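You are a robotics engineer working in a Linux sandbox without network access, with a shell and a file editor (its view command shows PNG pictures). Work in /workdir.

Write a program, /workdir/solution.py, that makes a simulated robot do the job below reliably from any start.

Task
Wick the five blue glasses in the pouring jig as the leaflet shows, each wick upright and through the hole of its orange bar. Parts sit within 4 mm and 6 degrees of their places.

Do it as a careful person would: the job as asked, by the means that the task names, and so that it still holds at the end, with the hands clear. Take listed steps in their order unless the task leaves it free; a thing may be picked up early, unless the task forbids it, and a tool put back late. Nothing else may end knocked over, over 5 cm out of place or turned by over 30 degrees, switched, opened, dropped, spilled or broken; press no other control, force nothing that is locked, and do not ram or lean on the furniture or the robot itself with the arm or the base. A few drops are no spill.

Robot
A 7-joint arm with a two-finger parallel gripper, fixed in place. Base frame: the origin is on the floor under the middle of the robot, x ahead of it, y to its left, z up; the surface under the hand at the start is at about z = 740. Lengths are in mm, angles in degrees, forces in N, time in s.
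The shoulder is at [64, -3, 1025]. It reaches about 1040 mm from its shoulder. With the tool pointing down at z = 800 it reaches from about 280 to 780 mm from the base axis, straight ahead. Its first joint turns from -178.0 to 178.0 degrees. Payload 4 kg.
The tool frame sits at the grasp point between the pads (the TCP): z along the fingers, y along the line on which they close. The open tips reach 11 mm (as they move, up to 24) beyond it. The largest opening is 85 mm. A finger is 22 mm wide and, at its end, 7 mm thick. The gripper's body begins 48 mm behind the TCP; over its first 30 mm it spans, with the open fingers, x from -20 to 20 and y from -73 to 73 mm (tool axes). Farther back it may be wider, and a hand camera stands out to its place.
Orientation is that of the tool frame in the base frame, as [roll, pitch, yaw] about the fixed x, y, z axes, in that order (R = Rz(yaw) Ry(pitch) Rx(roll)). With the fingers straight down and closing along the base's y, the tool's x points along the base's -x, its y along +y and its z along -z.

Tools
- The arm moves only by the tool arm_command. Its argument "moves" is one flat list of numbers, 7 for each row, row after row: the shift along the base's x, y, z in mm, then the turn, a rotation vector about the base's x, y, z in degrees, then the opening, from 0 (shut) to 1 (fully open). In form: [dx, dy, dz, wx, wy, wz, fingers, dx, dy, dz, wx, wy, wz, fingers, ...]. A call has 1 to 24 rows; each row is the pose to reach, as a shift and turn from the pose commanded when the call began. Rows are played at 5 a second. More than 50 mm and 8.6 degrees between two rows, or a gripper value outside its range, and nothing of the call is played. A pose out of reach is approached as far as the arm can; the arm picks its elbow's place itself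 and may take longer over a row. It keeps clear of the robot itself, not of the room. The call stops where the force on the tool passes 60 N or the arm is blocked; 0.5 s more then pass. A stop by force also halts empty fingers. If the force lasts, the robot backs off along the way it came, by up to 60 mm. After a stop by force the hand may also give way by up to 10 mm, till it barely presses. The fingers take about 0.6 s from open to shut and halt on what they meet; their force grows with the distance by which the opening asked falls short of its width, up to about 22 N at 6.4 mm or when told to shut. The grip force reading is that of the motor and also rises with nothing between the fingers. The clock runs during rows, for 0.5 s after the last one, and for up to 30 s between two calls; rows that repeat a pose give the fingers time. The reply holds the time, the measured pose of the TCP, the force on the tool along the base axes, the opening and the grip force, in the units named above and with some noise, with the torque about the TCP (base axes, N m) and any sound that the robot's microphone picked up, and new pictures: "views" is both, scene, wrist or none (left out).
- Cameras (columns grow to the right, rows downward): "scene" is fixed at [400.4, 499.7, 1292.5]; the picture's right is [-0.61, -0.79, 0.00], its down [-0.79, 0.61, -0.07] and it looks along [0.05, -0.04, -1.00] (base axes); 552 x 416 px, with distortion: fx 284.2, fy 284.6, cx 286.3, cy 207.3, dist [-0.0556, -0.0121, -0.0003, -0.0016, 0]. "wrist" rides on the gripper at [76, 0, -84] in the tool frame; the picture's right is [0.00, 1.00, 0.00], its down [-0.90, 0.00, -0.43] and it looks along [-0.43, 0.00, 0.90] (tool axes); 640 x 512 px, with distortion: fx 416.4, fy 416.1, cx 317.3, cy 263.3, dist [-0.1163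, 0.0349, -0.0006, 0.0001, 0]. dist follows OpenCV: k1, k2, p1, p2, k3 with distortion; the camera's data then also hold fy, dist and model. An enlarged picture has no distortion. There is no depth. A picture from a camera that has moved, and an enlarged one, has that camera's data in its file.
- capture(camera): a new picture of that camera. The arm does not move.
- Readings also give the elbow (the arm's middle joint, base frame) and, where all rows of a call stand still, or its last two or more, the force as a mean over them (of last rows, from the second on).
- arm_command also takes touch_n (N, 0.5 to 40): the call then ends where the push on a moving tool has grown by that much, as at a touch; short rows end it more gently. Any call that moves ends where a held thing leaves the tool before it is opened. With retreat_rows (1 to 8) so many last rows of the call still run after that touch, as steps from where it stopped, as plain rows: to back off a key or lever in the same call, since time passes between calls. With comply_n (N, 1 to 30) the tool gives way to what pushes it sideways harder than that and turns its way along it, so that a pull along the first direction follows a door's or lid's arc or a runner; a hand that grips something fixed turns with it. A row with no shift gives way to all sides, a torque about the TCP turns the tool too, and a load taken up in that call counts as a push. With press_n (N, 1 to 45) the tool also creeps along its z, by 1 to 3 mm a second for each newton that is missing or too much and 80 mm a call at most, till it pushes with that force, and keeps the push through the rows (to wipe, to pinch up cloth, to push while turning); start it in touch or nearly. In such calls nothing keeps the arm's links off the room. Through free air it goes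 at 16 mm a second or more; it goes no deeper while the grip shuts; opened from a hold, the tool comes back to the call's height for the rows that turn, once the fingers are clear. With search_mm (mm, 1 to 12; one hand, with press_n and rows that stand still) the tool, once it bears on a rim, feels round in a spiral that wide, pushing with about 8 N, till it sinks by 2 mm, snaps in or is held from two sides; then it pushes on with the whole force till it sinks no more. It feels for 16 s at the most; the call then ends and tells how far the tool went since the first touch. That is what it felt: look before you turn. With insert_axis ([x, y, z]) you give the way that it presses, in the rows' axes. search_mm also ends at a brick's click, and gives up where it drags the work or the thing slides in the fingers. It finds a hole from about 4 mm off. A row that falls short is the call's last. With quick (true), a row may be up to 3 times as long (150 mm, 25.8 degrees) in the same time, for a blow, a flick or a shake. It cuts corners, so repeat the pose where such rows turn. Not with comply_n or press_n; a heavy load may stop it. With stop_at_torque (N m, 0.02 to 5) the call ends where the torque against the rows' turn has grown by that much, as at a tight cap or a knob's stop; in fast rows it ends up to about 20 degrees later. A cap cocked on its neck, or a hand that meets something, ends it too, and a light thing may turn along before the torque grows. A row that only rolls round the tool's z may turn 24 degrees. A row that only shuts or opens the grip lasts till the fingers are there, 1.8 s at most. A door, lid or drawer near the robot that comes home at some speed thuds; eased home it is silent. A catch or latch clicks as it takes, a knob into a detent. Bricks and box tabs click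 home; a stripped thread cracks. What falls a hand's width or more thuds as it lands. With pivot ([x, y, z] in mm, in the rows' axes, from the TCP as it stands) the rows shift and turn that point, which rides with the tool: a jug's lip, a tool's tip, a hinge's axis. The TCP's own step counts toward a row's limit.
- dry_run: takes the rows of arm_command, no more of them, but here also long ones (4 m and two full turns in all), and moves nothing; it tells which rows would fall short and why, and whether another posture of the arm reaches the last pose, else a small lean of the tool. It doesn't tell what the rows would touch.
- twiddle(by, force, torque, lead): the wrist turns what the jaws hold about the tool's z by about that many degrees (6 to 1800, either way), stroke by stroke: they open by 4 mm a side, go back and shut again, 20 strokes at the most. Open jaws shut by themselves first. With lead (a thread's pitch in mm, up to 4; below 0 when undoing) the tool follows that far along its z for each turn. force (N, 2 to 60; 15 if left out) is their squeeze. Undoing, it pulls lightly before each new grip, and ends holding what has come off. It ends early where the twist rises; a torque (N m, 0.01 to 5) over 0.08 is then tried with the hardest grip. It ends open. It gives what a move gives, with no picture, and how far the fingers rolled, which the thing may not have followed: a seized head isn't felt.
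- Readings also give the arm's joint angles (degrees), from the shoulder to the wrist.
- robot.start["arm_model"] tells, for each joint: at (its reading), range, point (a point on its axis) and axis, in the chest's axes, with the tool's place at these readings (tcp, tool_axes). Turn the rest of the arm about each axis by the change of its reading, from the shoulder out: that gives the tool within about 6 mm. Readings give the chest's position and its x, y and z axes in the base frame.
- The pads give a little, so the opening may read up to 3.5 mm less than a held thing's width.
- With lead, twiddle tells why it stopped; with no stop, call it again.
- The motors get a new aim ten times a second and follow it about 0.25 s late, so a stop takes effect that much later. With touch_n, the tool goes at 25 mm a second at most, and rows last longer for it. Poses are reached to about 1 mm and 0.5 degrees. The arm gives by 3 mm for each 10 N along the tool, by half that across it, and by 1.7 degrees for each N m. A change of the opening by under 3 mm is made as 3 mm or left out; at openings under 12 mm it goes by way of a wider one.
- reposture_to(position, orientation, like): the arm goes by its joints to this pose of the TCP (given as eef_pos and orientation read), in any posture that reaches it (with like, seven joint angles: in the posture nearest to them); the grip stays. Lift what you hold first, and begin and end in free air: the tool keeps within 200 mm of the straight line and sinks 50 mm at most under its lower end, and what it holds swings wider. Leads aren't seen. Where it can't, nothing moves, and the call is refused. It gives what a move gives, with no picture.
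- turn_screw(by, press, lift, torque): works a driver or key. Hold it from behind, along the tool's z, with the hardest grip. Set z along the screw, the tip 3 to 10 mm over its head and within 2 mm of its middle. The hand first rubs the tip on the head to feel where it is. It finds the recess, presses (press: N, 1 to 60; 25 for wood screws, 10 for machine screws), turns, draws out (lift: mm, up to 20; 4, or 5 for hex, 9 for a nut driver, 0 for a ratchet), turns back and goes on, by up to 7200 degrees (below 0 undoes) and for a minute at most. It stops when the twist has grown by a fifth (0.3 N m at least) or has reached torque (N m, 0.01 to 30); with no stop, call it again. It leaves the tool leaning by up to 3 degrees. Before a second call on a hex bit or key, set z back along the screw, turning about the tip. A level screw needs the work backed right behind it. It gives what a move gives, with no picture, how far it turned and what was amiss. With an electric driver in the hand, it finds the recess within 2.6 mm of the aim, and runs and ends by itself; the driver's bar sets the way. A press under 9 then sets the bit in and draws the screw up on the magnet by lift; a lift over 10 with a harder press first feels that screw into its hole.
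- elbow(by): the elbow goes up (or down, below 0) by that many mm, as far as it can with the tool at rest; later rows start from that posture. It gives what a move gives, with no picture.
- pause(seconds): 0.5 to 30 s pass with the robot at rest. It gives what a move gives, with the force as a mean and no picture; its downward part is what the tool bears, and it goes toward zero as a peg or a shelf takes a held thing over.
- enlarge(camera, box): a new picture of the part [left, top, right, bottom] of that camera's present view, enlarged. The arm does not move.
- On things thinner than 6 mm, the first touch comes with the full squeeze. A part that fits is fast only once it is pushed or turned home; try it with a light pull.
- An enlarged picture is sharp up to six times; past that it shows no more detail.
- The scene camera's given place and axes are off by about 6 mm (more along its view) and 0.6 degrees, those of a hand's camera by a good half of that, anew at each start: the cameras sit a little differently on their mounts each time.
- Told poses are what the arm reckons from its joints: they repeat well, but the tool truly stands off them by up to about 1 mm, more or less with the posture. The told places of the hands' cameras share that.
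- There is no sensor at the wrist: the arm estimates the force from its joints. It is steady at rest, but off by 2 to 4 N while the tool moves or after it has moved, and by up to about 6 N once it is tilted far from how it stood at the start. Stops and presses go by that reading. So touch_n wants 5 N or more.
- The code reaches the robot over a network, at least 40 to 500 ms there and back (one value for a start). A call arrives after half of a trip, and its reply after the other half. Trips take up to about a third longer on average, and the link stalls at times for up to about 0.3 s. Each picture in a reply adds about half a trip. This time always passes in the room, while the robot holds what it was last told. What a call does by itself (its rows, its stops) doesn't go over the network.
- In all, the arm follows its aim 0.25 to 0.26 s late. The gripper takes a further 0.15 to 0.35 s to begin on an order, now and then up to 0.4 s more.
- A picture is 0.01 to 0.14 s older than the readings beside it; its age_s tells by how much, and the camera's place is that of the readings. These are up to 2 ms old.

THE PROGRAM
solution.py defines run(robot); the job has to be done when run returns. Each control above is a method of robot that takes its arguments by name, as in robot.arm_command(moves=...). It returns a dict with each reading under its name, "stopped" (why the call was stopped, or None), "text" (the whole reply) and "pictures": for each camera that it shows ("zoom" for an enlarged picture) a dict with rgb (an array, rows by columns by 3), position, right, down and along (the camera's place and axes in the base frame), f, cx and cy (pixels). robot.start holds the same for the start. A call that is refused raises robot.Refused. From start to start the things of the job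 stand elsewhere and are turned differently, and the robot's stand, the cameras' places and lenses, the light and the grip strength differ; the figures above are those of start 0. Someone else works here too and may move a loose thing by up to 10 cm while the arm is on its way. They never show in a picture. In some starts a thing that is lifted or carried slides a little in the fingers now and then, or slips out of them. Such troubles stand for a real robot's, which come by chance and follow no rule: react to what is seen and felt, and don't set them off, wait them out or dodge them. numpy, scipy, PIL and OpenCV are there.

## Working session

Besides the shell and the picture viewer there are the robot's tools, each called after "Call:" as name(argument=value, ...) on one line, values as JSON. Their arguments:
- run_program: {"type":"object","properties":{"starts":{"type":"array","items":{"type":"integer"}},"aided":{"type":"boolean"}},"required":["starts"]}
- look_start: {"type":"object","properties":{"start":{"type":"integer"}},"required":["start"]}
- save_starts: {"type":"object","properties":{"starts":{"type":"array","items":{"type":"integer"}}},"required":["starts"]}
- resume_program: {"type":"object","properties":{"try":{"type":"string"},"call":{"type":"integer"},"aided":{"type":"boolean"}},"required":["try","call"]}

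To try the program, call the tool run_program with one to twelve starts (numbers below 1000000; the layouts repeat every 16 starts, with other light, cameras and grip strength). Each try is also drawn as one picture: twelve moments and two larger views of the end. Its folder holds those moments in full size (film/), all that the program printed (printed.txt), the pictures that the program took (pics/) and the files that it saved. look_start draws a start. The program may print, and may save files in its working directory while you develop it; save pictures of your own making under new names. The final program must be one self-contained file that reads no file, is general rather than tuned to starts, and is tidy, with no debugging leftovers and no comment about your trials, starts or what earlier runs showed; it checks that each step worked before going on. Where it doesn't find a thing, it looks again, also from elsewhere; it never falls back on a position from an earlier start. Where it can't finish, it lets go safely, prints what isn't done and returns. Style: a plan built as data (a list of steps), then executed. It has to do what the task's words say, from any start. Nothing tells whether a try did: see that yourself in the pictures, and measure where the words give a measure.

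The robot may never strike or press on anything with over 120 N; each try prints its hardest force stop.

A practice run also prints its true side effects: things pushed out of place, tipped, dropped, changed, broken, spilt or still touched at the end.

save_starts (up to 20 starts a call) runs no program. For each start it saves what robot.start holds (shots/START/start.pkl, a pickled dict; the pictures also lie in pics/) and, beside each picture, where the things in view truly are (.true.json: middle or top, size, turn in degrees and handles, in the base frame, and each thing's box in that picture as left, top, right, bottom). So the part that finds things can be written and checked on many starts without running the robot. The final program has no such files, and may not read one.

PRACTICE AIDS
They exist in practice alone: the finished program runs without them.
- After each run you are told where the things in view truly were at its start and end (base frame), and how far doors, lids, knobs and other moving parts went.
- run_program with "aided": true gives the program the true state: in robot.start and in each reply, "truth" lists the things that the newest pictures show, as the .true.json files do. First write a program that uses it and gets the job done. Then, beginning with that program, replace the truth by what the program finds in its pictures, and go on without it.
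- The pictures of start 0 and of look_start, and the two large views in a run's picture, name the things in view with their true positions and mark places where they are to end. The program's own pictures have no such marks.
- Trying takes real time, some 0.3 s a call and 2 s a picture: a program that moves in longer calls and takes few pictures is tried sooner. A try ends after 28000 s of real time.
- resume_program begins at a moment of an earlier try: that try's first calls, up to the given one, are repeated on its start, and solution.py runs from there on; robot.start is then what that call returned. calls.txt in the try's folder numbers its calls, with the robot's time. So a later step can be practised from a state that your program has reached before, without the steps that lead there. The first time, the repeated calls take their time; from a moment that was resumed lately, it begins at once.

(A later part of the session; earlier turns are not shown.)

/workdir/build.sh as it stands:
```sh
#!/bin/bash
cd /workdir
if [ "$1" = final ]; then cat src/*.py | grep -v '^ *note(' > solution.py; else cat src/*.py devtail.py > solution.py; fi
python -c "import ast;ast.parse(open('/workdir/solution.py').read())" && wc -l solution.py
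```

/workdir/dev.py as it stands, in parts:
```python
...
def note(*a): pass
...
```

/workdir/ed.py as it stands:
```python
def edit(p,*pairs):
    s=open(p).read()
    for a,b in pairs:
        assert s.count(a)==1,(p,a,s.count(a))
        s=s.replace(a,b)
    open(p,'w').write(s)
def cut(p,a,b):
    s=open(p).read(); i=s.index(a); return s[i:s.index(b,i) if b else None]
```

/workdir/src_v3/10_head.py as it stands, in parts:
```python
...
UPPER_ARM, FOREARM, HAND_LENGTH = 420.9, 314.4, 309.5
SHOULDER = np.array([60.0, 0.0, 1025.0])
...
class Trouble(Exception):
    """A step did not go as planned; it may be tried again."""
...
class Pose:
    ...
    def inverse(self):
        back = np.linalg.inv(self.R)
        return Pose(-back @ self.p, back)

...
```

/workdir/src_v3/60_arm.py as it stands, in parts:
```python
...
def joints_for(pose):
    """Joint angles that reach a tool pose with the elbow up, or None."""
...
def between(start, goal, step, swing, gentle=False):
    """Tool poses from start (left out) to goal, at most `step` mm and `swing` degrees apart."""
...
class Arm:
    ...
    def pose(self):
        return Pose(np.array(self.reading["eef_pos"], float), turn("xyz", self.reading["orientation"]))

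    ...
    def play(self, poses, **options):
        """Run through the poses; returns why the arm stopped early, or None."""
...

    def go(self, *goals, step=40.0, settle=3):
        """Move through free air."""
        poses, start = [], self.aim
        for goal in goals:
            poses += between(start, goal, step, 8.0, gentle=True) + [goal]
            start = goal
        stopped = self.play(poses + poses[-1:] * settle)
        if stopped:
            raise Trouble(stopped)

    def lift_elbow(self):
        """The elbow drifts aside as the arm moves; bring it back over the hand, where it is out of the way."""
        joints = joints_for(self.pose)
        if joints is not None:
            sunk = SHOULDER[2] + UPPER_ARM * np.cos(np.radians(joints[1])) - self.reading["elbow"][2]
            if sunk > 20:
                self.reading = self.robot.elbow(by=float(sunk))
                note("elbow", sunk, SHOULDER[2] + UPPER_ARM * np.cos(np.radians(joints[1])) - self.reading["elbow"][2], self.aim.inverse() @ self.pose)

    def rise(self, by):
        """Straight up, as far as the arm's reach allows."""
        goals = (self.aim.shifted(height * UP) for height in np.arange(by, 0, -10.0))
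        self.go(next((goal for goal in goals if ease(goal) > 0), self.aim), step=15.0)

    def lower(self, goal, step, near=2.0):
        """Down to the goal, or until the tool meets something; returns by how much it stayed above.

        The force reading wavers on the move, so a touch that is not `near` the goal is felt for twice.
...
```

```bash
cd /workdir && python - <<'E'
from ed import *
edit('src/60_arm.py',
(cut('src/60_arm.py','    def go(self','    def rise'),
'''    def go(self, *goals, step=40.0, settle=3):
        """Move through free air; on a long turn, stop now and then to see to the elbow."""
        poses, start = [], self.aim
        for goal in goals:
            poses += between(start, goal, step, 8.0, gentle=True) + [goal]
            start = goal
        poses += poses[-1:] * settle
        while poses:
            turned = [Rotation.from_matrix(pose.R @ self.aim.R.T).magnitude() > np.radians(60) for pose in poses]
            count = turned.index(True) if any(turned[:-settle - 4]) else len(poses)
            stopped = self.play(poses[:count])
            if stopped:
                raise Trouble(stopped)
            poses = poses[count:]
            if poses:
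                self.lift_elbow(40)

    def lift_elbow(self, allowed=15):
        """The elbow drifts aside as the arm moves; bring it back over the hand, where it is out of the way."""
        joints = joints_for(self.pose)
        if joints is not None:
            sunk = SHOULDER[2] + UPPER_ARM * np.cos(np.radians(joints[1])) - self.reading["elbow"][2]
            if sunk > allowed:
                self.reading = self.robot.elbow(by=float(min(sunk, 390)))
                note("elbow", sunk, SHOULDER[2] + UPPER_ARM * np.cos(np.radians(joints[1])) - self.reading["elbow"][2], self.aim.inverse() @ self.pose)

'''))
E
./build.sh; sed -n 95,135p src/60_arm.py
```

```text
1792 solution.py

    @property
    def gripping(self):
        """Whether anything keeps the fingers from closing as far as they were told."""
        return self.width > 1.03 * self.opening + 0.35

    def play(self, poses, **options):
        """Run through the poses; returns why the arm stopped early, or None."""
        for first in range(0, len(poses), 20):
            part, rows = poses[first:first + 20], []
            for pose in part:
                twist = Rotation.from_matrix(pose.R @ self.aim.R.T).as_rotvec(degrees=True)
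                rows += [*(pose.p - self.aim.p), *twist, self.opening / OPEN]
            self.reading = self.robot.arm_command(moves=[float(value) for value in rows], **options)
            short = [f"{key}: {text}" for key, text in self.reading.items() if key.startswith("out of reach")]
            stopped = self.reading["stopped"] or (short[0] if short else None)
            self.aim = self.pose if stopped or np.linalg.norm(self.pose.p - part[-1].p) > 2.5 else part[-1]
            if stopped:
                return stopped
        return None

    def go(self, *goals, step=40.0, settle=3):
        """Move through free air; on a long turn, stop now and then to see to the elbow."""
        poses, start = [], self.aim
        for goal in goals:
            poses += between(start, goal, step, 8.0, gentle=True) + [goal]
            start = goal
        poses += poses[-1:] * settle
        while poses:
            turned = [Rotation.from_matrix(pose.R @ self.aim.R.T).magnitude() > np.radians(60) for pose in poses]
            count = turned.index(True) if any(turned[:-settle - 4]) else len(poses)
            stopped = self.play(poses[:count])
            if stopped:
                raise Trouble(stopped)
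            poses = poses[count:]
            if poses:
                self.lift_elbow(40)

    def lift_elbow(self, allowed=15):
        """The elbow drifts aside as the arm moves; bring it back over the hand, where it is out of the way."""
        joints = joints_for(self.pose)
```

```bash
cd /workdir && ls && cat build.sh && wc -l src/*.py && cat src/60_arm.py
```

```text
base.py
build.sh
cal.pkl
cam.py
dev.py
devtail.py
drops.py
ed.py
exams.py
exp1.py
exp2.py
exp3.py
exp4.py
exp5.py
exp6.py
exp7.py
fin.py
fit0.py
lay.py
lays.py
nopath.pkl
o1.txt
o2.txt
pics
plansim.py
rep.py
runs
seg.py
shots
solution.py
src
src_v1
src_v2
src_v3
start0
t1.py
t10.py
t11.py
t12.py
t13.py
t14.py
t15.py
t16.py
t17.py
t18.py
t19.py
t2.py
t20.py
t21.py
t22.py
t23.py
t24.py
t25.py
t26.py
t27.py
t28.py
t29.py
t3.py
t30.py
t31.py
t32.py
t33.py
t34.py
t35.py
t36.py
t37.py
t38.py
t39.py
t4.py
t40.py
t41.py
t42.py
t5.py
t6.py
t7.py
t8.py
t9.py
vis.py
#!/bin/bash
cd /workdir
if [ "$1" = final ]; then cat src/*.py | grep -v '^ *note(' > solution.py; else cat src/*.py devtail.py > solution.py; fi
python -c "import ast;ast.parse(open('/workdir/solution.py').read())" && wc -l solution.py
  144 src/10_head.py
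  272 src/20_view.py
   84 src/30_jig.py
  207 src/40_parts.py
   81 src/50_fallen.py
  190 src/60_arm.py
  313 src/70_bench.py
  417 src/80_job.py
   54 src/90_run.py
 1762 total


# ---------------------------------------------------------------- the arm

def joints_for(pose):
    """Joint angles that reach a tool pose with the elbow up, or None."""
    wrist = pose.p - HAND_LENGTH * pose.R[:, 2] - SHOULDER
    span = np.linalg.norm(wrist)
    if not UPPER_ARM - FOREARM < span < UPPER_ARM + FOREARM:
        return None
    swing = np.arctan2(wrist[1], wrist[0])
    elbow = np.arccos((span ** 2 - UPPER_ARM ** 2 - FOREARM ** 2) / (2 * UPPER_ARM * FOREARM))
    pitch = np.arccos(wrist[2] / span) - np.arccos((UPPER_ARM ** 2 + span ** 2 - FOREARM ** 2) / (2 * UPPER_ARM * span))
    rest = turn("ZY", np.degrees([swing, pitch + elbow])).T @ pose.R
    return np.degrees([swing, pitch, 0.0, elbow, -np.arctan2(rest[1, 2], rest[0, 2]),
                       np.arccos(np.clip(rest[2, 2], -1, 1)), np.arctan2(rest[2, 1], rest[2, 0])])


def ease(pose):
    """Degrees left before the arm is stretched, folded, at a joint's end or with its wrist straight."""
    q = joints_for(pose)
    if q is None:
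        return -90.0
    return min(q[3] - 16, 138 - q[3], q[5] - 16, 112 - q[5], 100 - abs(q[4]), 168 - abs(q[6]))


def unwound_angles(pose):
    """Hand angles, with the head counted so that the last joint never has to pass its end."""
    angles, q = pose.hand_angles(), joints_for(pose)
    middle = bearing(pose.p - SHOULDER) if q is None else q[0] + q[6]
    angles[0] = middle + wrap(angles[0] - middle)
    return angles


def between(start, goal, step, swing, gentle=False):
    """Tool poses from start (left out) to goal, at most `step` mm and `swing` degrees apart."""
    first, last = unwound_angles(start), unwound_angles(goal)
    length = max(np.linalg.norm(goal.p - start.p) / step, np.linalg.norm(last - first) / swing)
    strides = np.ones(max(1, int(np.ceil(length + (1.0 if gentle else 0.0)))))
    if gentle and len(strides) > 2:
        strides[[0, -1]] = 0.5
    return [Pose.hand(start.p + share * (goal.p - start.p), *(first + share * (last - first)))
            for share in np.cumsum(strides) / strides.sum()]


def tip_reach(opening):
    """How far the fingertips stand beyond the TCP."""
    return np.sqrt(57.15 ** 2 - (opening / 2 - 5.8) ** 2) - 32.8


def hand_boxes(opening):
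    """The hand as boxes in the tool frame: rows of x, y and z bounds."""
    tip, pad = tip_reach(opening), opening / 2
    finger = [(-11, 11, pad, pad + 7, tip - 7, tip), (-11, 11, pad, pad + 14, tip - 42, tip - 6),
              (-19, 19, pad, pad + 30, tip - 66, tip - 42)]
    links = 58 + 0.18 * opening
    body = [(-20, 20, -links, links, -105, -48), (-38, 38, -43, 43, -150, -78), (-56, -30, -20, 20, -130, -75),
            (30, 99, -23, 23, -120, -76), (30, 80, -47, 47, -190, -125), (-45, 45, -45, 45, -360, -140)]
    mirrored = [(x0, x1, -y1, -y0, z0, z1) for x0, x1, y0, y1, z0, z1 in finger]
    return np.array(finger + mirrored + body, float).reshape(-1, 3, 2)


def box_corners(boxes):
    picks = np.array(list(itertools.product((0, 1), repeat=3)))
    return boxes[:, np.arange(3), picks].reshape(-1, 3)


def gap_to_boxes(points, boxes, far=60.0):
    """Distance from the nearest point to the boxes, up to `far`; below zero inside one."""
    near = points[np.all((points > boxes[..., 0].min(0) - far) & (points < boxes[..., 1].max(0) + far), 1)]
    if not len(near):
        return far
    beyond = np.abs(near[:, None] - boxes.mean(2)) - (boxes[..., 1] - boxes[..., 0]) / 2
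    gaps = np.sqrt((np.maximum(beyond, 0) ** 2).sum(2)) + np.minimum(beyond.max(2), 0)
    return min(far, float(gaps.min()))


class Arm:
    """Moves the tool and takes pictures, and keeps track of the pose that was last commanded."""

    def __init__(self, robot):
        self.robot = robot
        self.mount = Mount()
        self.reading = robot.start
        self.aim = self.pose
        self.opening = min(OPEN, robot.start["width"])

    @property
    def pose(self):
        return Pose(np.array(self.reading["eef_pos"], float), turn("xyz", self.reading["orientation"]))

    @property
    def width(self):
        return self.reading["width"]

    @property
    def gripping(self):
        """Whether anything keeps the fingers from closing as far as they were told."""
        return self.width > 1.03 * self.opening + 0.35

    def play(self, poses, **options):
        """Run through the poses; returns why the arm stopped early, or None."""
        for first in range(0, len(poses), 20):
            part, rows = poses[first:first + 20], []
            for pose in part:
                twist = Rotation.from_matrix(pose.R @ self.aim.R.T).as_rotvec(degrees=True)
                rows += [*(pose.p - self.aim.p), *twist, self.opening / OPEN]
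            self.reading = self.robot.arm_command(moves=[float(value) for value in rows], **options)
            short = [f"{key}: {text}" for key, text in self.reading.items() if key.startswith("out of reach")]
            stopped = self.reading["stopped"] or (short[0] if short else None)
            self.aim = self.pose if stopped or np.linalg.norm(self.pose.p - part[-1].p) > 2.5 else part[-1]
            if stopped:
                return stopped
        return None

    def go(self, *goals, step=40.0, settle=3):
        """Move through free air; on a long turn, stop now and then to see to the elbow."""
        poses, start = [], self.aim
        for goal in goals:
            poses += between(start, goal, step, 8.0, gentle=True) + [goal]
            start = goal
        poses += poses[-1:] * settle
        while poses:
            turned = [Rotation.from_matrix(pose.R @ self.aim.R.T).magnitude() > np.radians(60) for pose in poses]
            count = turned.index(True) if any(turned[:-settle - 4]) else len(poses)
            stopped = self.play(poses[:count])
            if stopped:
                raise Trouble(stopped)
            poses = poses[count:]
            if poses:
                self.lift_elbow(40)

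    def lift_elbow(self, allowed=15):
        """The elbow drifts aside as the arm moves; bring it back over the hand, where it is out of the way."""
        joints = joints_for(self.pose)
        if joints is not None:
            sunk = SHOULDER[2] + UPPER_ARM * np.cos(np.radians(joints[1])) - self.reading["elbow"][2]
            if sunk > allowed:
                self.reading = self.robot.elbow(by=float(min(sunk, 390)))
                note("elbow", sunk, SHOULDER[2] + UPPER_ARM * np.cos(np.radians(joints[1])) - self.reading["elbow"][2], self.aim.inverse() @ self.pose)

    def rise(self, by):
        """Straight up, as far as the arm's reach allows."""
        goals = (self.aim.shifted(height * UP) for height in np.arange(by, 0, -10.0))
        self.go(next((goal for goal in goals if ease(goal) > 0), self.aim), step=15.0)

    def lower(self, goal, step, near=2.0):
        """Down to the goal, or until the tool meets something; returns by how much it stayed above.

        The force reading wavers on the move, so a touch that is not `near` the goal is felt for twice.
        """
        while True:
            before = self.pose.p[2]
            stopped = self.play(between(self.aim, goal, step, 2.0), touch_n=6.0)
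            if stopped and "force on the tool" not in stopped:
                raise Trouble(stopped)
            above = self.pose.p[2] - goal.p[2]
            if not stopped or above < near or before - self.pose.p[2] < 1.5:
                return above
            step = min(step, 2.5)

    def grip(self, opening, rows=5):
        self.opening = float(np.clip(opening, 0, OPEN))
        self.play([self.aim] * rows)

    def view_of(self, picture):
        """The camera's place is taken from the tool's, so that the two share their errors."""
        picture = {**picture, "position": self.pose.outer(CAMERA_AT)}
        return View(picture, self.mount, (self.pose, hand_boxes(self.width)[:7]))

    def look(self):
        return self.view_of(self.robot.capture(camera="wrist")["pictures"]["wrist"])

    def look_at(self, view, points, most=5.0):
        """An enlarged picture of these points, which `view`, taken from here, should show."""
        pixels = np.clip(view.project(points), 0, view.size)
        low, high = pixels.min(0), pixels.max(0)
        size = view.size * np.clip(np.max((high - low) / view.size), 1 / most, 1)
        corner = np.clip((low + high - size) / 2, 0, view.size - size)
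        box = [int(value) for value in (*corner, *(corner + size))]
        return self.view_of(self.robot.enlarge(camera="wrist", box=box)["pictures"]["zoom"])


def camera_aimed(target, distance, head, lean):
    """The tool pose from which the hand's camera looks at a target, or the nearest within easy reach."""
    pose = Pose.hand(target, head, lean)
    pose = pose.shifted(-pose.R @ (CAMERA_AT + distance * CAMERA_LOOKS))
    outward = level(bearing(pose.p - SHOULDER))
    tries = (pose.shifted(by * outward) for by in sorted(range(-400, 200, 10), key=abs))
    return next((near for near in tries if ease(near) >= 8), pose)
```

```bash
cd /workdir && ./build.sh && cat src/10_head.py src/20_view.py
```

```text
1792 solution.py
"""Wick five glasses: glasses into the jig, wicks into the glasses, bars over the wicks.

Lengths are in mm and angles in degrees, in the robot's base frame unless noted.
"""
import itertools
from collections import Counter
from dataclasses import dataclass
from typing import Callable

import cv2
import numpy as np
from scipy.ndimage import gaussian_filter1d, label, map_coordinates, maximum_filter
from scipy.optimize import least_squares
from scipy.sparse.csgraph import dijkstra
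from scipy.spatial.transform import Rotation

# The parts.
COUNT = 5
TABLE_Z = 740.0
JIG_SIZE = np.array([380.0, 75.0, 20.0])
SEAT_PITCH, SEAT_RADIUS, SEAT_FLOOR = 75.0, 23.3, 6.2
RACK_SIZE = np.array([210.0, 34.0, 9.5])
RACK_PITCH, RACK_FLOOR = 42.0, 4.0
GLASS_HEIGHT, GLASS_RADIUS, GLASS_FOOT, GLASS_FLOOR = 60.0, 26.0, 18.0, 7.0
WICK_LENGTH, ROD_RADIUS, DISC_RADIUS = 100.0, 1.5, 10.0
BAR_SIZE = np.array([76.0, 24.0, 15.0])
BAR_PLATE, BAR_FOOT, HOLE_RADIUS = 8.0, 9.0, 2.2
TOPPLED = 45.0  # A part that tilts by more than this counts as lying.
LEAFLET_WIDTH, LEAFLET_LENGTH, LEAFLET_DEPTH, LEAFLET_LEAN = 420.0, 297.0, 145.0, 15.0

# The robot.
UPPER_ARM, FOREARM, HAND_LENGTH = 420.9, 314.4, 309.5
SHOULDER = np.array([60.0, 0.0, 1025.0])
OPEN = 85.0
CAMERA_AT = np.array([76.7, 0.0, -84.2])
CAMERA_LOOKS = np.array([-0.43, 0.0, 0.903])
FINGERS_DOWN = np.diag([1.0, -1.0, -1.0])
UP = np.array([0.0, 0.0, 1.0])


class Trouble(Exception):
    """A step did not go as planned; it may be tried again."""


# ---------------------------------------------------------------- geometry

def turn(axes, angles):
    return Rotation.from_euler(axes, angles, degrees=True).as_matrix()


def turn_by(vector):
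    return Rotation.from_rotvec(vector, degrees=True).as_matrix()


def wrap(angle, period=360.0):
    return (angle + period / 2) % period - period / 2


def unit(vector):
    return vector / np.linalg.norm(vector, axis=-1, keepdims=True)


def bearing(vector):
    return float(np.degrees(np.arctan2(vector[1], vector[0])))


def level(angle):
    """The horizontal unit vector with this bearing."""
    return turn("z", angle)[:, 0]


def at_height(point, z):
    return np.array([point[0], point[1], z], float)


def apart(a, b):
    """Horizontal distance."""
    return float(np.hypot(a[0] - b[0], a[1] - b[1]))


def ramp(values, low, high):
    return np.clip((values - low) / (high - low), 0, 1)


def circle(count):
    """Radial and tangent unit vectors round the z axis."""
    a = np.linspace(0, 2 * np.pi, count, endpoint=False)
    return np.stack([np.cos(a), np.sin(a), 0 * a], 1), np.stack([-np.sin(a), np.cos(a), 0 * a], 1)


@dataclass(eq=False)
class Pose:
    """A rigid frame: origin p and axes R."""
    p: np.ndarray
    R: np.ndarray

    @staticmethod
    def flat(point, yaw):
        return Pose(np.array(point, float), turn("z", yaw))

    @staticmethod
    def hand(point, head, lean=0.0, roll=0.0):
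        """Tool pose: the camera's side points along `head`, and the fingers lean that way."""
        return Pose(np.array(point, float), turn("ZYX", [head, -lean, roll]) @ FINGERS_DOWN)

    def __matmul__(self, other):
        return Pose(self.p + self.R @ other.p, self.R @ other.R)

    def inverse(self):
        back = np.linalg.inv(self.R)
        return Pose(-back @ self.p, back)

    def outer(self, points):
        return np.asarray(points, float) @ self.R.T + self.p

    def inner(self, points):
        return (np.asarray(points, float) - self.p) @ self.R

    def shifted(self, by):
        return Pose(self.p + by, self.R)

    def nudged(self, x):
        """Shifted by x[:3] and turned by x[3:], both in its own axes."""
        return self @ Pose(np.asarray(x[:3], float), turn_by(x[3:6]))

    def hand_angles(self):
        """Head, lean and roll of a tool pose."""
        return Rotation.from_matrix(self.R @ FINGERS_DOWN).as_euler("ZYX", degrees=True) * [1, -1, 1]

    def angle_to(self, other):
        """The angle between the two z axes."""
        return float(np.degrees(np.arccos(np.clip(self.R[:, 2] @ other.R[:, 2], -1, 1))))

    @property
    def yaw(self):
        return bearing(self.R[:, 0])

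    @property
    def roll(self):
        return float(np.degrees(np.arctan2(self.R[2, 1], self.R[2, 2])))

    @property
    def tilt(self):
        return float(np.degrees(np.arccos(np.clip(self.R[2, 2], -1, 1))))


# ---------------------------------------------------------------- pictures

class Mount:
    """How a camera differs from its told data (shift, turn, focal length), and its colour for grey."""

    def __init__(self):
        self.error = np.zeros(7)
        self.grey = None


class View:
    """One picture with its camera model; `screen` is a pose with boxes that block the sight."""

    def __init__(self, picture, mount, screen=None):
        self.mount, self.screen = mount, screen
        rgb = np.asarray(picture["rgb"], np.float32)
        if mount.grey is None:
            mount.grey = grey_of(rgb)
        self.rgb = rgb / mount.grey.astype(np.float32)
        u, _, vt = np.linalg.svd(np.column_stack([picture["right"], picture["down"], picture["along"]]))
        self.told = Pose(np.array(picture["position"], float), u @ vt)
        self.told_focal = np.array([picture["f"], picture.get("fy", picture["f"])], float)
        self.centre = np.array([picture["cx"], picture["cy"]], float)
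        self.dist = np.array(picture.get("dist", np.zeros(5)), float)
        self.size = np.array(rgb.shape[1::-1])
        self.channels = {}

    @property
    def pose(self):
        return self.told.nudged(self.mount.error)

    @property
    def focal(self):
        return self.told_focal * (1 + self.mount.error[6])

    def project(self, points):
        local = self.pose.inner(points)
        depth = np.maximum(local[..., 2], 1e-3)
        x, y = local[..., 0] / depth, local[..., 1] / depth
        k1, k2, p1, p2, k3 = self.dist
        r = np.minimum(x * x + y * y, 2.0)
        radial = 1 + r * (k1 + r * (k2 + r * k3))
        bent = np.stack([x * radial + 2 * p1 * x * y + p2 * (r + 2 * x * x),
                         y * radial + 2 * p2 * x * y + p1 * (r + 2 * y * y)], -1)
        return np.clip(bent * self.focal + self.centre, -2e4, 2e4)

    def rays(self, pixels):
        bent = (np.asarray(pixels, float) - self.centre) / self.focal
        flat = cv2.undistortPoints(bent.reshape(-1, 1, 2), np.eye(3), self.dist).reshape(bent.shape)
        return np.concatenate([flat, np.ones_like(flat[..., :1])], -1) @ self.pose.R.T

    def on_plane(self, pixels, z):
        rays, eye = self.rays(pixels), self.pose.p
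        return eye + rays * ((z - eye[2]) / np.minimum(rays[..., 2], -0.05))[..., None]

    def shows(self, points, margin=0.0):
        pixels = self.project(points)
        return np.all((pixels >= margin) & (pixels <= self.size - 1 - margin), -1)

    def unscreened(self, points):
        if self.screen is None:
            return np.ones(np.shape(points)[:-1], bool)
        frame, boxes = self.screen
        eye = frame.inner(self.pose.p)
        cuts = (boxes - eye[:, None]) / ((frame.inner(points) - eye)[..., None, :, None] + 1e-9)
        enter, leave = cuts.min(-1).max(-1), cuts.max(-1).min(-1)
        return ~np.any((enter < leave) & (enter < 1) & (leave > 0), -1)

    def blot_out(self, clouds):
        """Add the channel "hidden": 1 where the fingers or one of these clouds of points appear."""
        mask = np.zeros(self.rgb.shape[:2], np.uint8)
        frame, boxes = self.screen
        for cloud in clouds + [frame.outer(box_corners(box[None])) for box in boxes[:6]]:
            cv2.fillConvexPoly(mask, cv2.convexHull(np.int32(self.project(cloud))), 1)
        self.channels["hidden"] = cv2.dilate(mask, np.ones((9, 9))).astype(np.float32)

    def scale_at(self, point):
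        """Pixels per mm."""
        return self.focal[0] / max(self.pose.inner(point)[2], 1.0)

    def channel(self, name):
        """Brightness on a log scale, or a colour contrast that does not depend on the shading."""
        if name not in self.channels:
            red, green, blue = np.moveaxis(cv2.GaussianBlur(self.rgb, (0, 0), 0.7) + 0.06, -1, 0)
            self.channels[name] = {
                "light": lambda: np.log((red + green + blue) / 3),
                "dark": lambda: -np.log((red + green + blue) / 3),
                "warm": lambda: (red - blue) / (red + blue),
                "cold": lambda: (blue - red) / (red + blue),
                "red": lambda: (red - green) / (red + green),
                "blue": lambda: np.log(blue),
                "cream": lambda: 0.5 * self.channel("light") - 5 * np.abs(self.channel("warm") - 0.06),
                "thin": lambda: unlike_around(self.channel("light")) + unlike_around(4 * self.channel("warm")),
            }[name]().astype(np.float32)
        return self.channels[name]

    def sample(self, name, points):
        """A channel's values where these points appear; NaN outside the picture."""
        pixels = self.project(points)
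        return map_coordinates(self.channel(name), [pixels[..., 1], pixels[..., 0]], order=1, cval=np.nan)


def unlike_around(image):
    """By how much each pixel differs from most of those near it."""
    levels = np.uint8(np.clip(128 + 60 * image, 0, 255))
    return np.abs(levels - cv2.medianBlur(levels, 15).astype(np.float32)) / 60


def grey_of(rgb):
    """The colour of the neutral surfaces that fill most of a picture."""
    pixels = cv2.blur(rgb, (5, 5))[::4, ::4].reshape(-1, 3) + 1.0
    pixels = pixels[pixels.sum(1) > 0.8 * np.median(pixels.sum(1))]
    tint = np.log(pixels[:, [0, 2]] / pixels[:, [1]])
    neutral = np.linalg.norm(tint - np.median(tint, 0), axis=1) < 0.08
    return np.median(pixels[neutral] if neutral.sum() > 50 else pixels, 0)


def ground_of(view, z, step, margin=0.0):
    """A level grid of points over all that a view shows at this height within the robot's reach."""
    corners = view.on_plane([[0, 0], [view.size[0], 0], [0, view.size[1]], view.size, view.centre], z)[:, :2]
    low, high = np.clip(corners.min(0), -1100, 1000), np.clip(corners.max(0), -1000, 1100)
    return grid(Pose.flat(at_height((low + high) / 2, z), 0), *((high - low) / 2 + margin), step)


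def grid(frame, half_x, half_y, step):
    """Points on a frame's xy plane, rows along its y and columns along its x."""
    nx, ny = int(half_x / step), int(half_y / step)
    x, y = np.meshgrid(np.arange(-nx, nx + 1) * step, np.arange(-ny, ny + 1) * step)
    return frame.outer(np.stack([x, y, 0 * x], -1))


def find_edges(view, channel, points, tangents, normals, reach, least):
    """Seek, within `reach` mm of each model point, where the channel falls along the normal."""
    pixels = view.project(points)
    along = view.project(points + tangents) - pixels
    scale = view.focal[0] / np.maximum(view.pose.inner(points)[:, 2], 1.0)
    along = unit(along + 1e-9)
    across = np.stack([along[:, 1], -along[:, 0]], 1)
    across *= np.where(np.sum(across * (view.project(points + normals) - pixels), 1) < 0, -1, 1)[:, None]
    span = np.clip(reach * np.median(scale), 2.5, 60)
    steps = np.arange(-span, span + 0.01, 0.5)
    spots = (pixels[:, None, None] + steps[None, :, None, None] * across[:, None, None]
             + np.arange(-2, 3)[None, None, :, None] * along[:, None, None])

    def fall_of(image):
        profile = map_coordinates(image, [spots[..., 1], spots[..., 0]], order=1, cval=np.nan).mean(2)
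        return -2 * gaussian_filter1d(profile, 1.5, order=1, axis=1, mode="nearest")

    fall = fall_of(view.channel(channel))
    seen = ~np.isnan(fall).any(1)
    fall, rows = np.nan_to_num(fall), np.arange(len(points))
    coarse = fall.argmax(1)
    found = seen & (fall[rows, coarse] > least) & (coarse > 0) & (coarse < len(steps) - 1)
    # A colour contrast peaks a little on the darker side; the plain colours show where the edge is.
    change = np.nan_to_num(np.linalg.norm([fall_of(view.rgb[..., k]) for k in range(3)], axis=0))
    peak = np.clip((change * (np.abs(np.arange(len(steps)) - coarse[:, None]) <= 3)).argmax(1), 1, len(steps) - 2)
    before, top, after = (change[rows, peak + k] for k in (-1, 0, 1))
    fine = steps[peak] + 0.25 * (before - after) / np.minimum(before - 2 * top + after, -1e-9)
    offset = np.where((top >= before) & (top >= after), fine, steps[coarse])
    return pixels + np.where(found, offset, 0)[:, None] * across, across / scale[:, None], found, seen


def fit_edges(views, outline, pose, spread, reaches, about=None, mount_spread=None):
    """Move a model until its outline lies on the edges in the views.

    `outline(view, pose)` lists groups (channel, points, tangents, normals, least contrast) in the
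    model's frame. `spread` is how far the pose may be shifted and turned, in its own frame or in
    the frame `about`. With `mount_spread` the camera's mount is fitted too, with the open fingers
    as a second model. Returns the pose and the share of the outline in sight that lies on an edge.
    """
    mount, about = views[0].mount, about or pose
    local, calibrating = about.inverse() @ pose, mount_spread is not None
    spread = np.r_[spread, mount_spread if calibrating else []]
    x = np.r_[np.zeros(6), mount.error if calibrating else []]

    def misses(x):
        if calibrating:
            mount.error = x[6:].copy()
        moved = about.nudged(x) @ local
        return np.concatenate([np.sum((view.project((fixed or moved).outer(points)) - targets) * across, 1)
                               for view, fixed, points, targets, across in matches])

    def residuals(x):
        miss = misses(x) / max(0.3, reach / 5)
        return np.r_[np.sign(miss) * np.sqrt(np.log1p(miss * miss)), x / spread]

    for reach in reaches:
        moved, matches, visible, total = about.nudged(x) @ local, [], 0, 0
        for view in views:
            groups = [(None, group) for group in outline(view, moved)]
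            groups += [(view.screen[0], group) for group in FINGER_OUTLINE] if calibrating else []
            for fixed, (channel, points, tangents, normals, least) in groups:
                frame = fixed or moved
                targets, across, found, seen = find_edges(
                    view, channel, frame.outer(points), tangents @ frame.R.T, normals @ frame.R.T, reach, least)
                if fixed is None:
                    seen &= view.unscreened(frame.outer(points))
                matches.append((view, fixed, points[found & seen], targets[found & seen], across[found & seen]))
                visible, total = visible + seen.sum(), total + len(seen)
        if sum(len(match[2]) for match in matches) < 12:
            return moved, 0.0
        x = least_squares(residuals, x, x_scale=spread, max_nfev=12).x
    return about.nudged(x) @ local, float(np.sum(np.abs(misses(x)) < 0.9) / max(visible, 0.6 * total / len(views)))


def seek_outline(view, outline, poses, radius, step=1.0):
    """Slide the model level, in each of the poses, to where its outline has the most contrast."""
    best, shifts = (-1.0, poses[0]), int(radius / step)
    eye, centre = view.pose.p, poses[0].outer(outline(view, poses[0])[0][1]).mean(0)
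    half = shifts + int(70 / step)
    ground = grid(Pose.flat(centre, 0), (half + 0.5) * step, (half + 0.5) * step, step)
    channel, _, _, _, least = outline(view, poses[0])[0]
    image = np.where(view.unscreened(ground), view.sample(channel, ground), np.nan)
    side = max(step, 1.2 / view.scale_at(centre), 0.8)
    for pose in poses:
        _, points, _, normals, _ = outline(view, pose)[0]
        cells = []
        for sign in (-1, 1):
            rays = pose.outer(points + sign * side * normals) - eye
            flat = eye + rays * ((centre[2] - eye[2]) / rays[:, 2:])
            cells.append(np.clip(np.rint((flat - centre)[:, 1::-1] / step).astype(int) + half - shifts,
                                 0, 2 * (half - shifts)))
        score = np.zeros((2 * shifts + 1,) * 2, np.float32)
        for (r0, c0), (r1, c1) in zip(*cells):
            fall = image[r0:r0 + len(score), c0:c0 + len(score)] - image[r1:r1 + len(score), c1:c1 + len(score)]
            score += np.nan_to_num(np.clip(fall / (5 * least), -1, 1)) / len(points)
        row, column = np.unravel_index(score.argmax(), score.shape)
        if score[row, column] > best[0]:
            best = (float(score[row, column]), pose.shifted(step * np.array([column - shifts, row - shifts, 0.0])))
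    return best[1], best[0]


def block_edges(size, spacing):
    """Points on a block's edges and the normals of the two faces that meet there.

    The block's frame sits in the middle of its bottom face.
    """
    edges, axes = [], np.eye(3)
    for along in range(3):
        first, second = np.delete(np.arange(3), along)
        half = size[along] / 2 - 2.0
        run = np.linspace(-half, half, max(2, int(2 * half / spacing)))
        for one, other in itertools.product((-1, 1), repeat=2):
            middle = (one * axes[first] + other * axes[second] + UP) * size / 2
            edges += [(middle + step * axes[along], one * axes[first], other * axes[second]) for step in run]
    return np.array(edges)


def silhouette(view, pose, edges):
    """Points, tangents and outward normals of the edges that bound the model in this view."""
    sight = unit(pose.inner(view.pose.p) - edges[:, 0])
    facing = np.sum(edges[:, 1:] * sight[:, None], 2) > 0
    edges, sight = edges[facing[:, 0] != facing[:, 1]], sight[facing[:, 0] != facing[:, 1]]
    tangents = np.cross(edges[:, 1], edges[:, 2])
    normals = unit(np.cross(tangents, sight))
    return edges[:, 0], tangents, normals * np.sign(np.sum(normals * (edges[:, 1] + edges[:, 2]), 1))[:, None]


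def finger_outline():
    """Edges of the open fingers' rounded tips that stand out against the table, in the tool frame."""
    x, y, z = np.eye(3)
    rows = []
    for side in (-1, 1):
        rows += [([-11.0, side * OPEN / 2, depth], z, -side * y) for depth in np.linspace(-12, 5, 12)]
        rows += [([across, side * OPEN / 2, 11.0], x, -side * y) for across in np.linspace(-6, 6, 10)]
        rows += [([9.5, side * (OPEN / 2 + out), 11.0], y, x) for out in np.linspace(1.5, 5.5, 8)]
    return [("dark", *map(np.array, zip(*rows)), 0.03)]


FINGER_OUTLINE = finger_outline()
```

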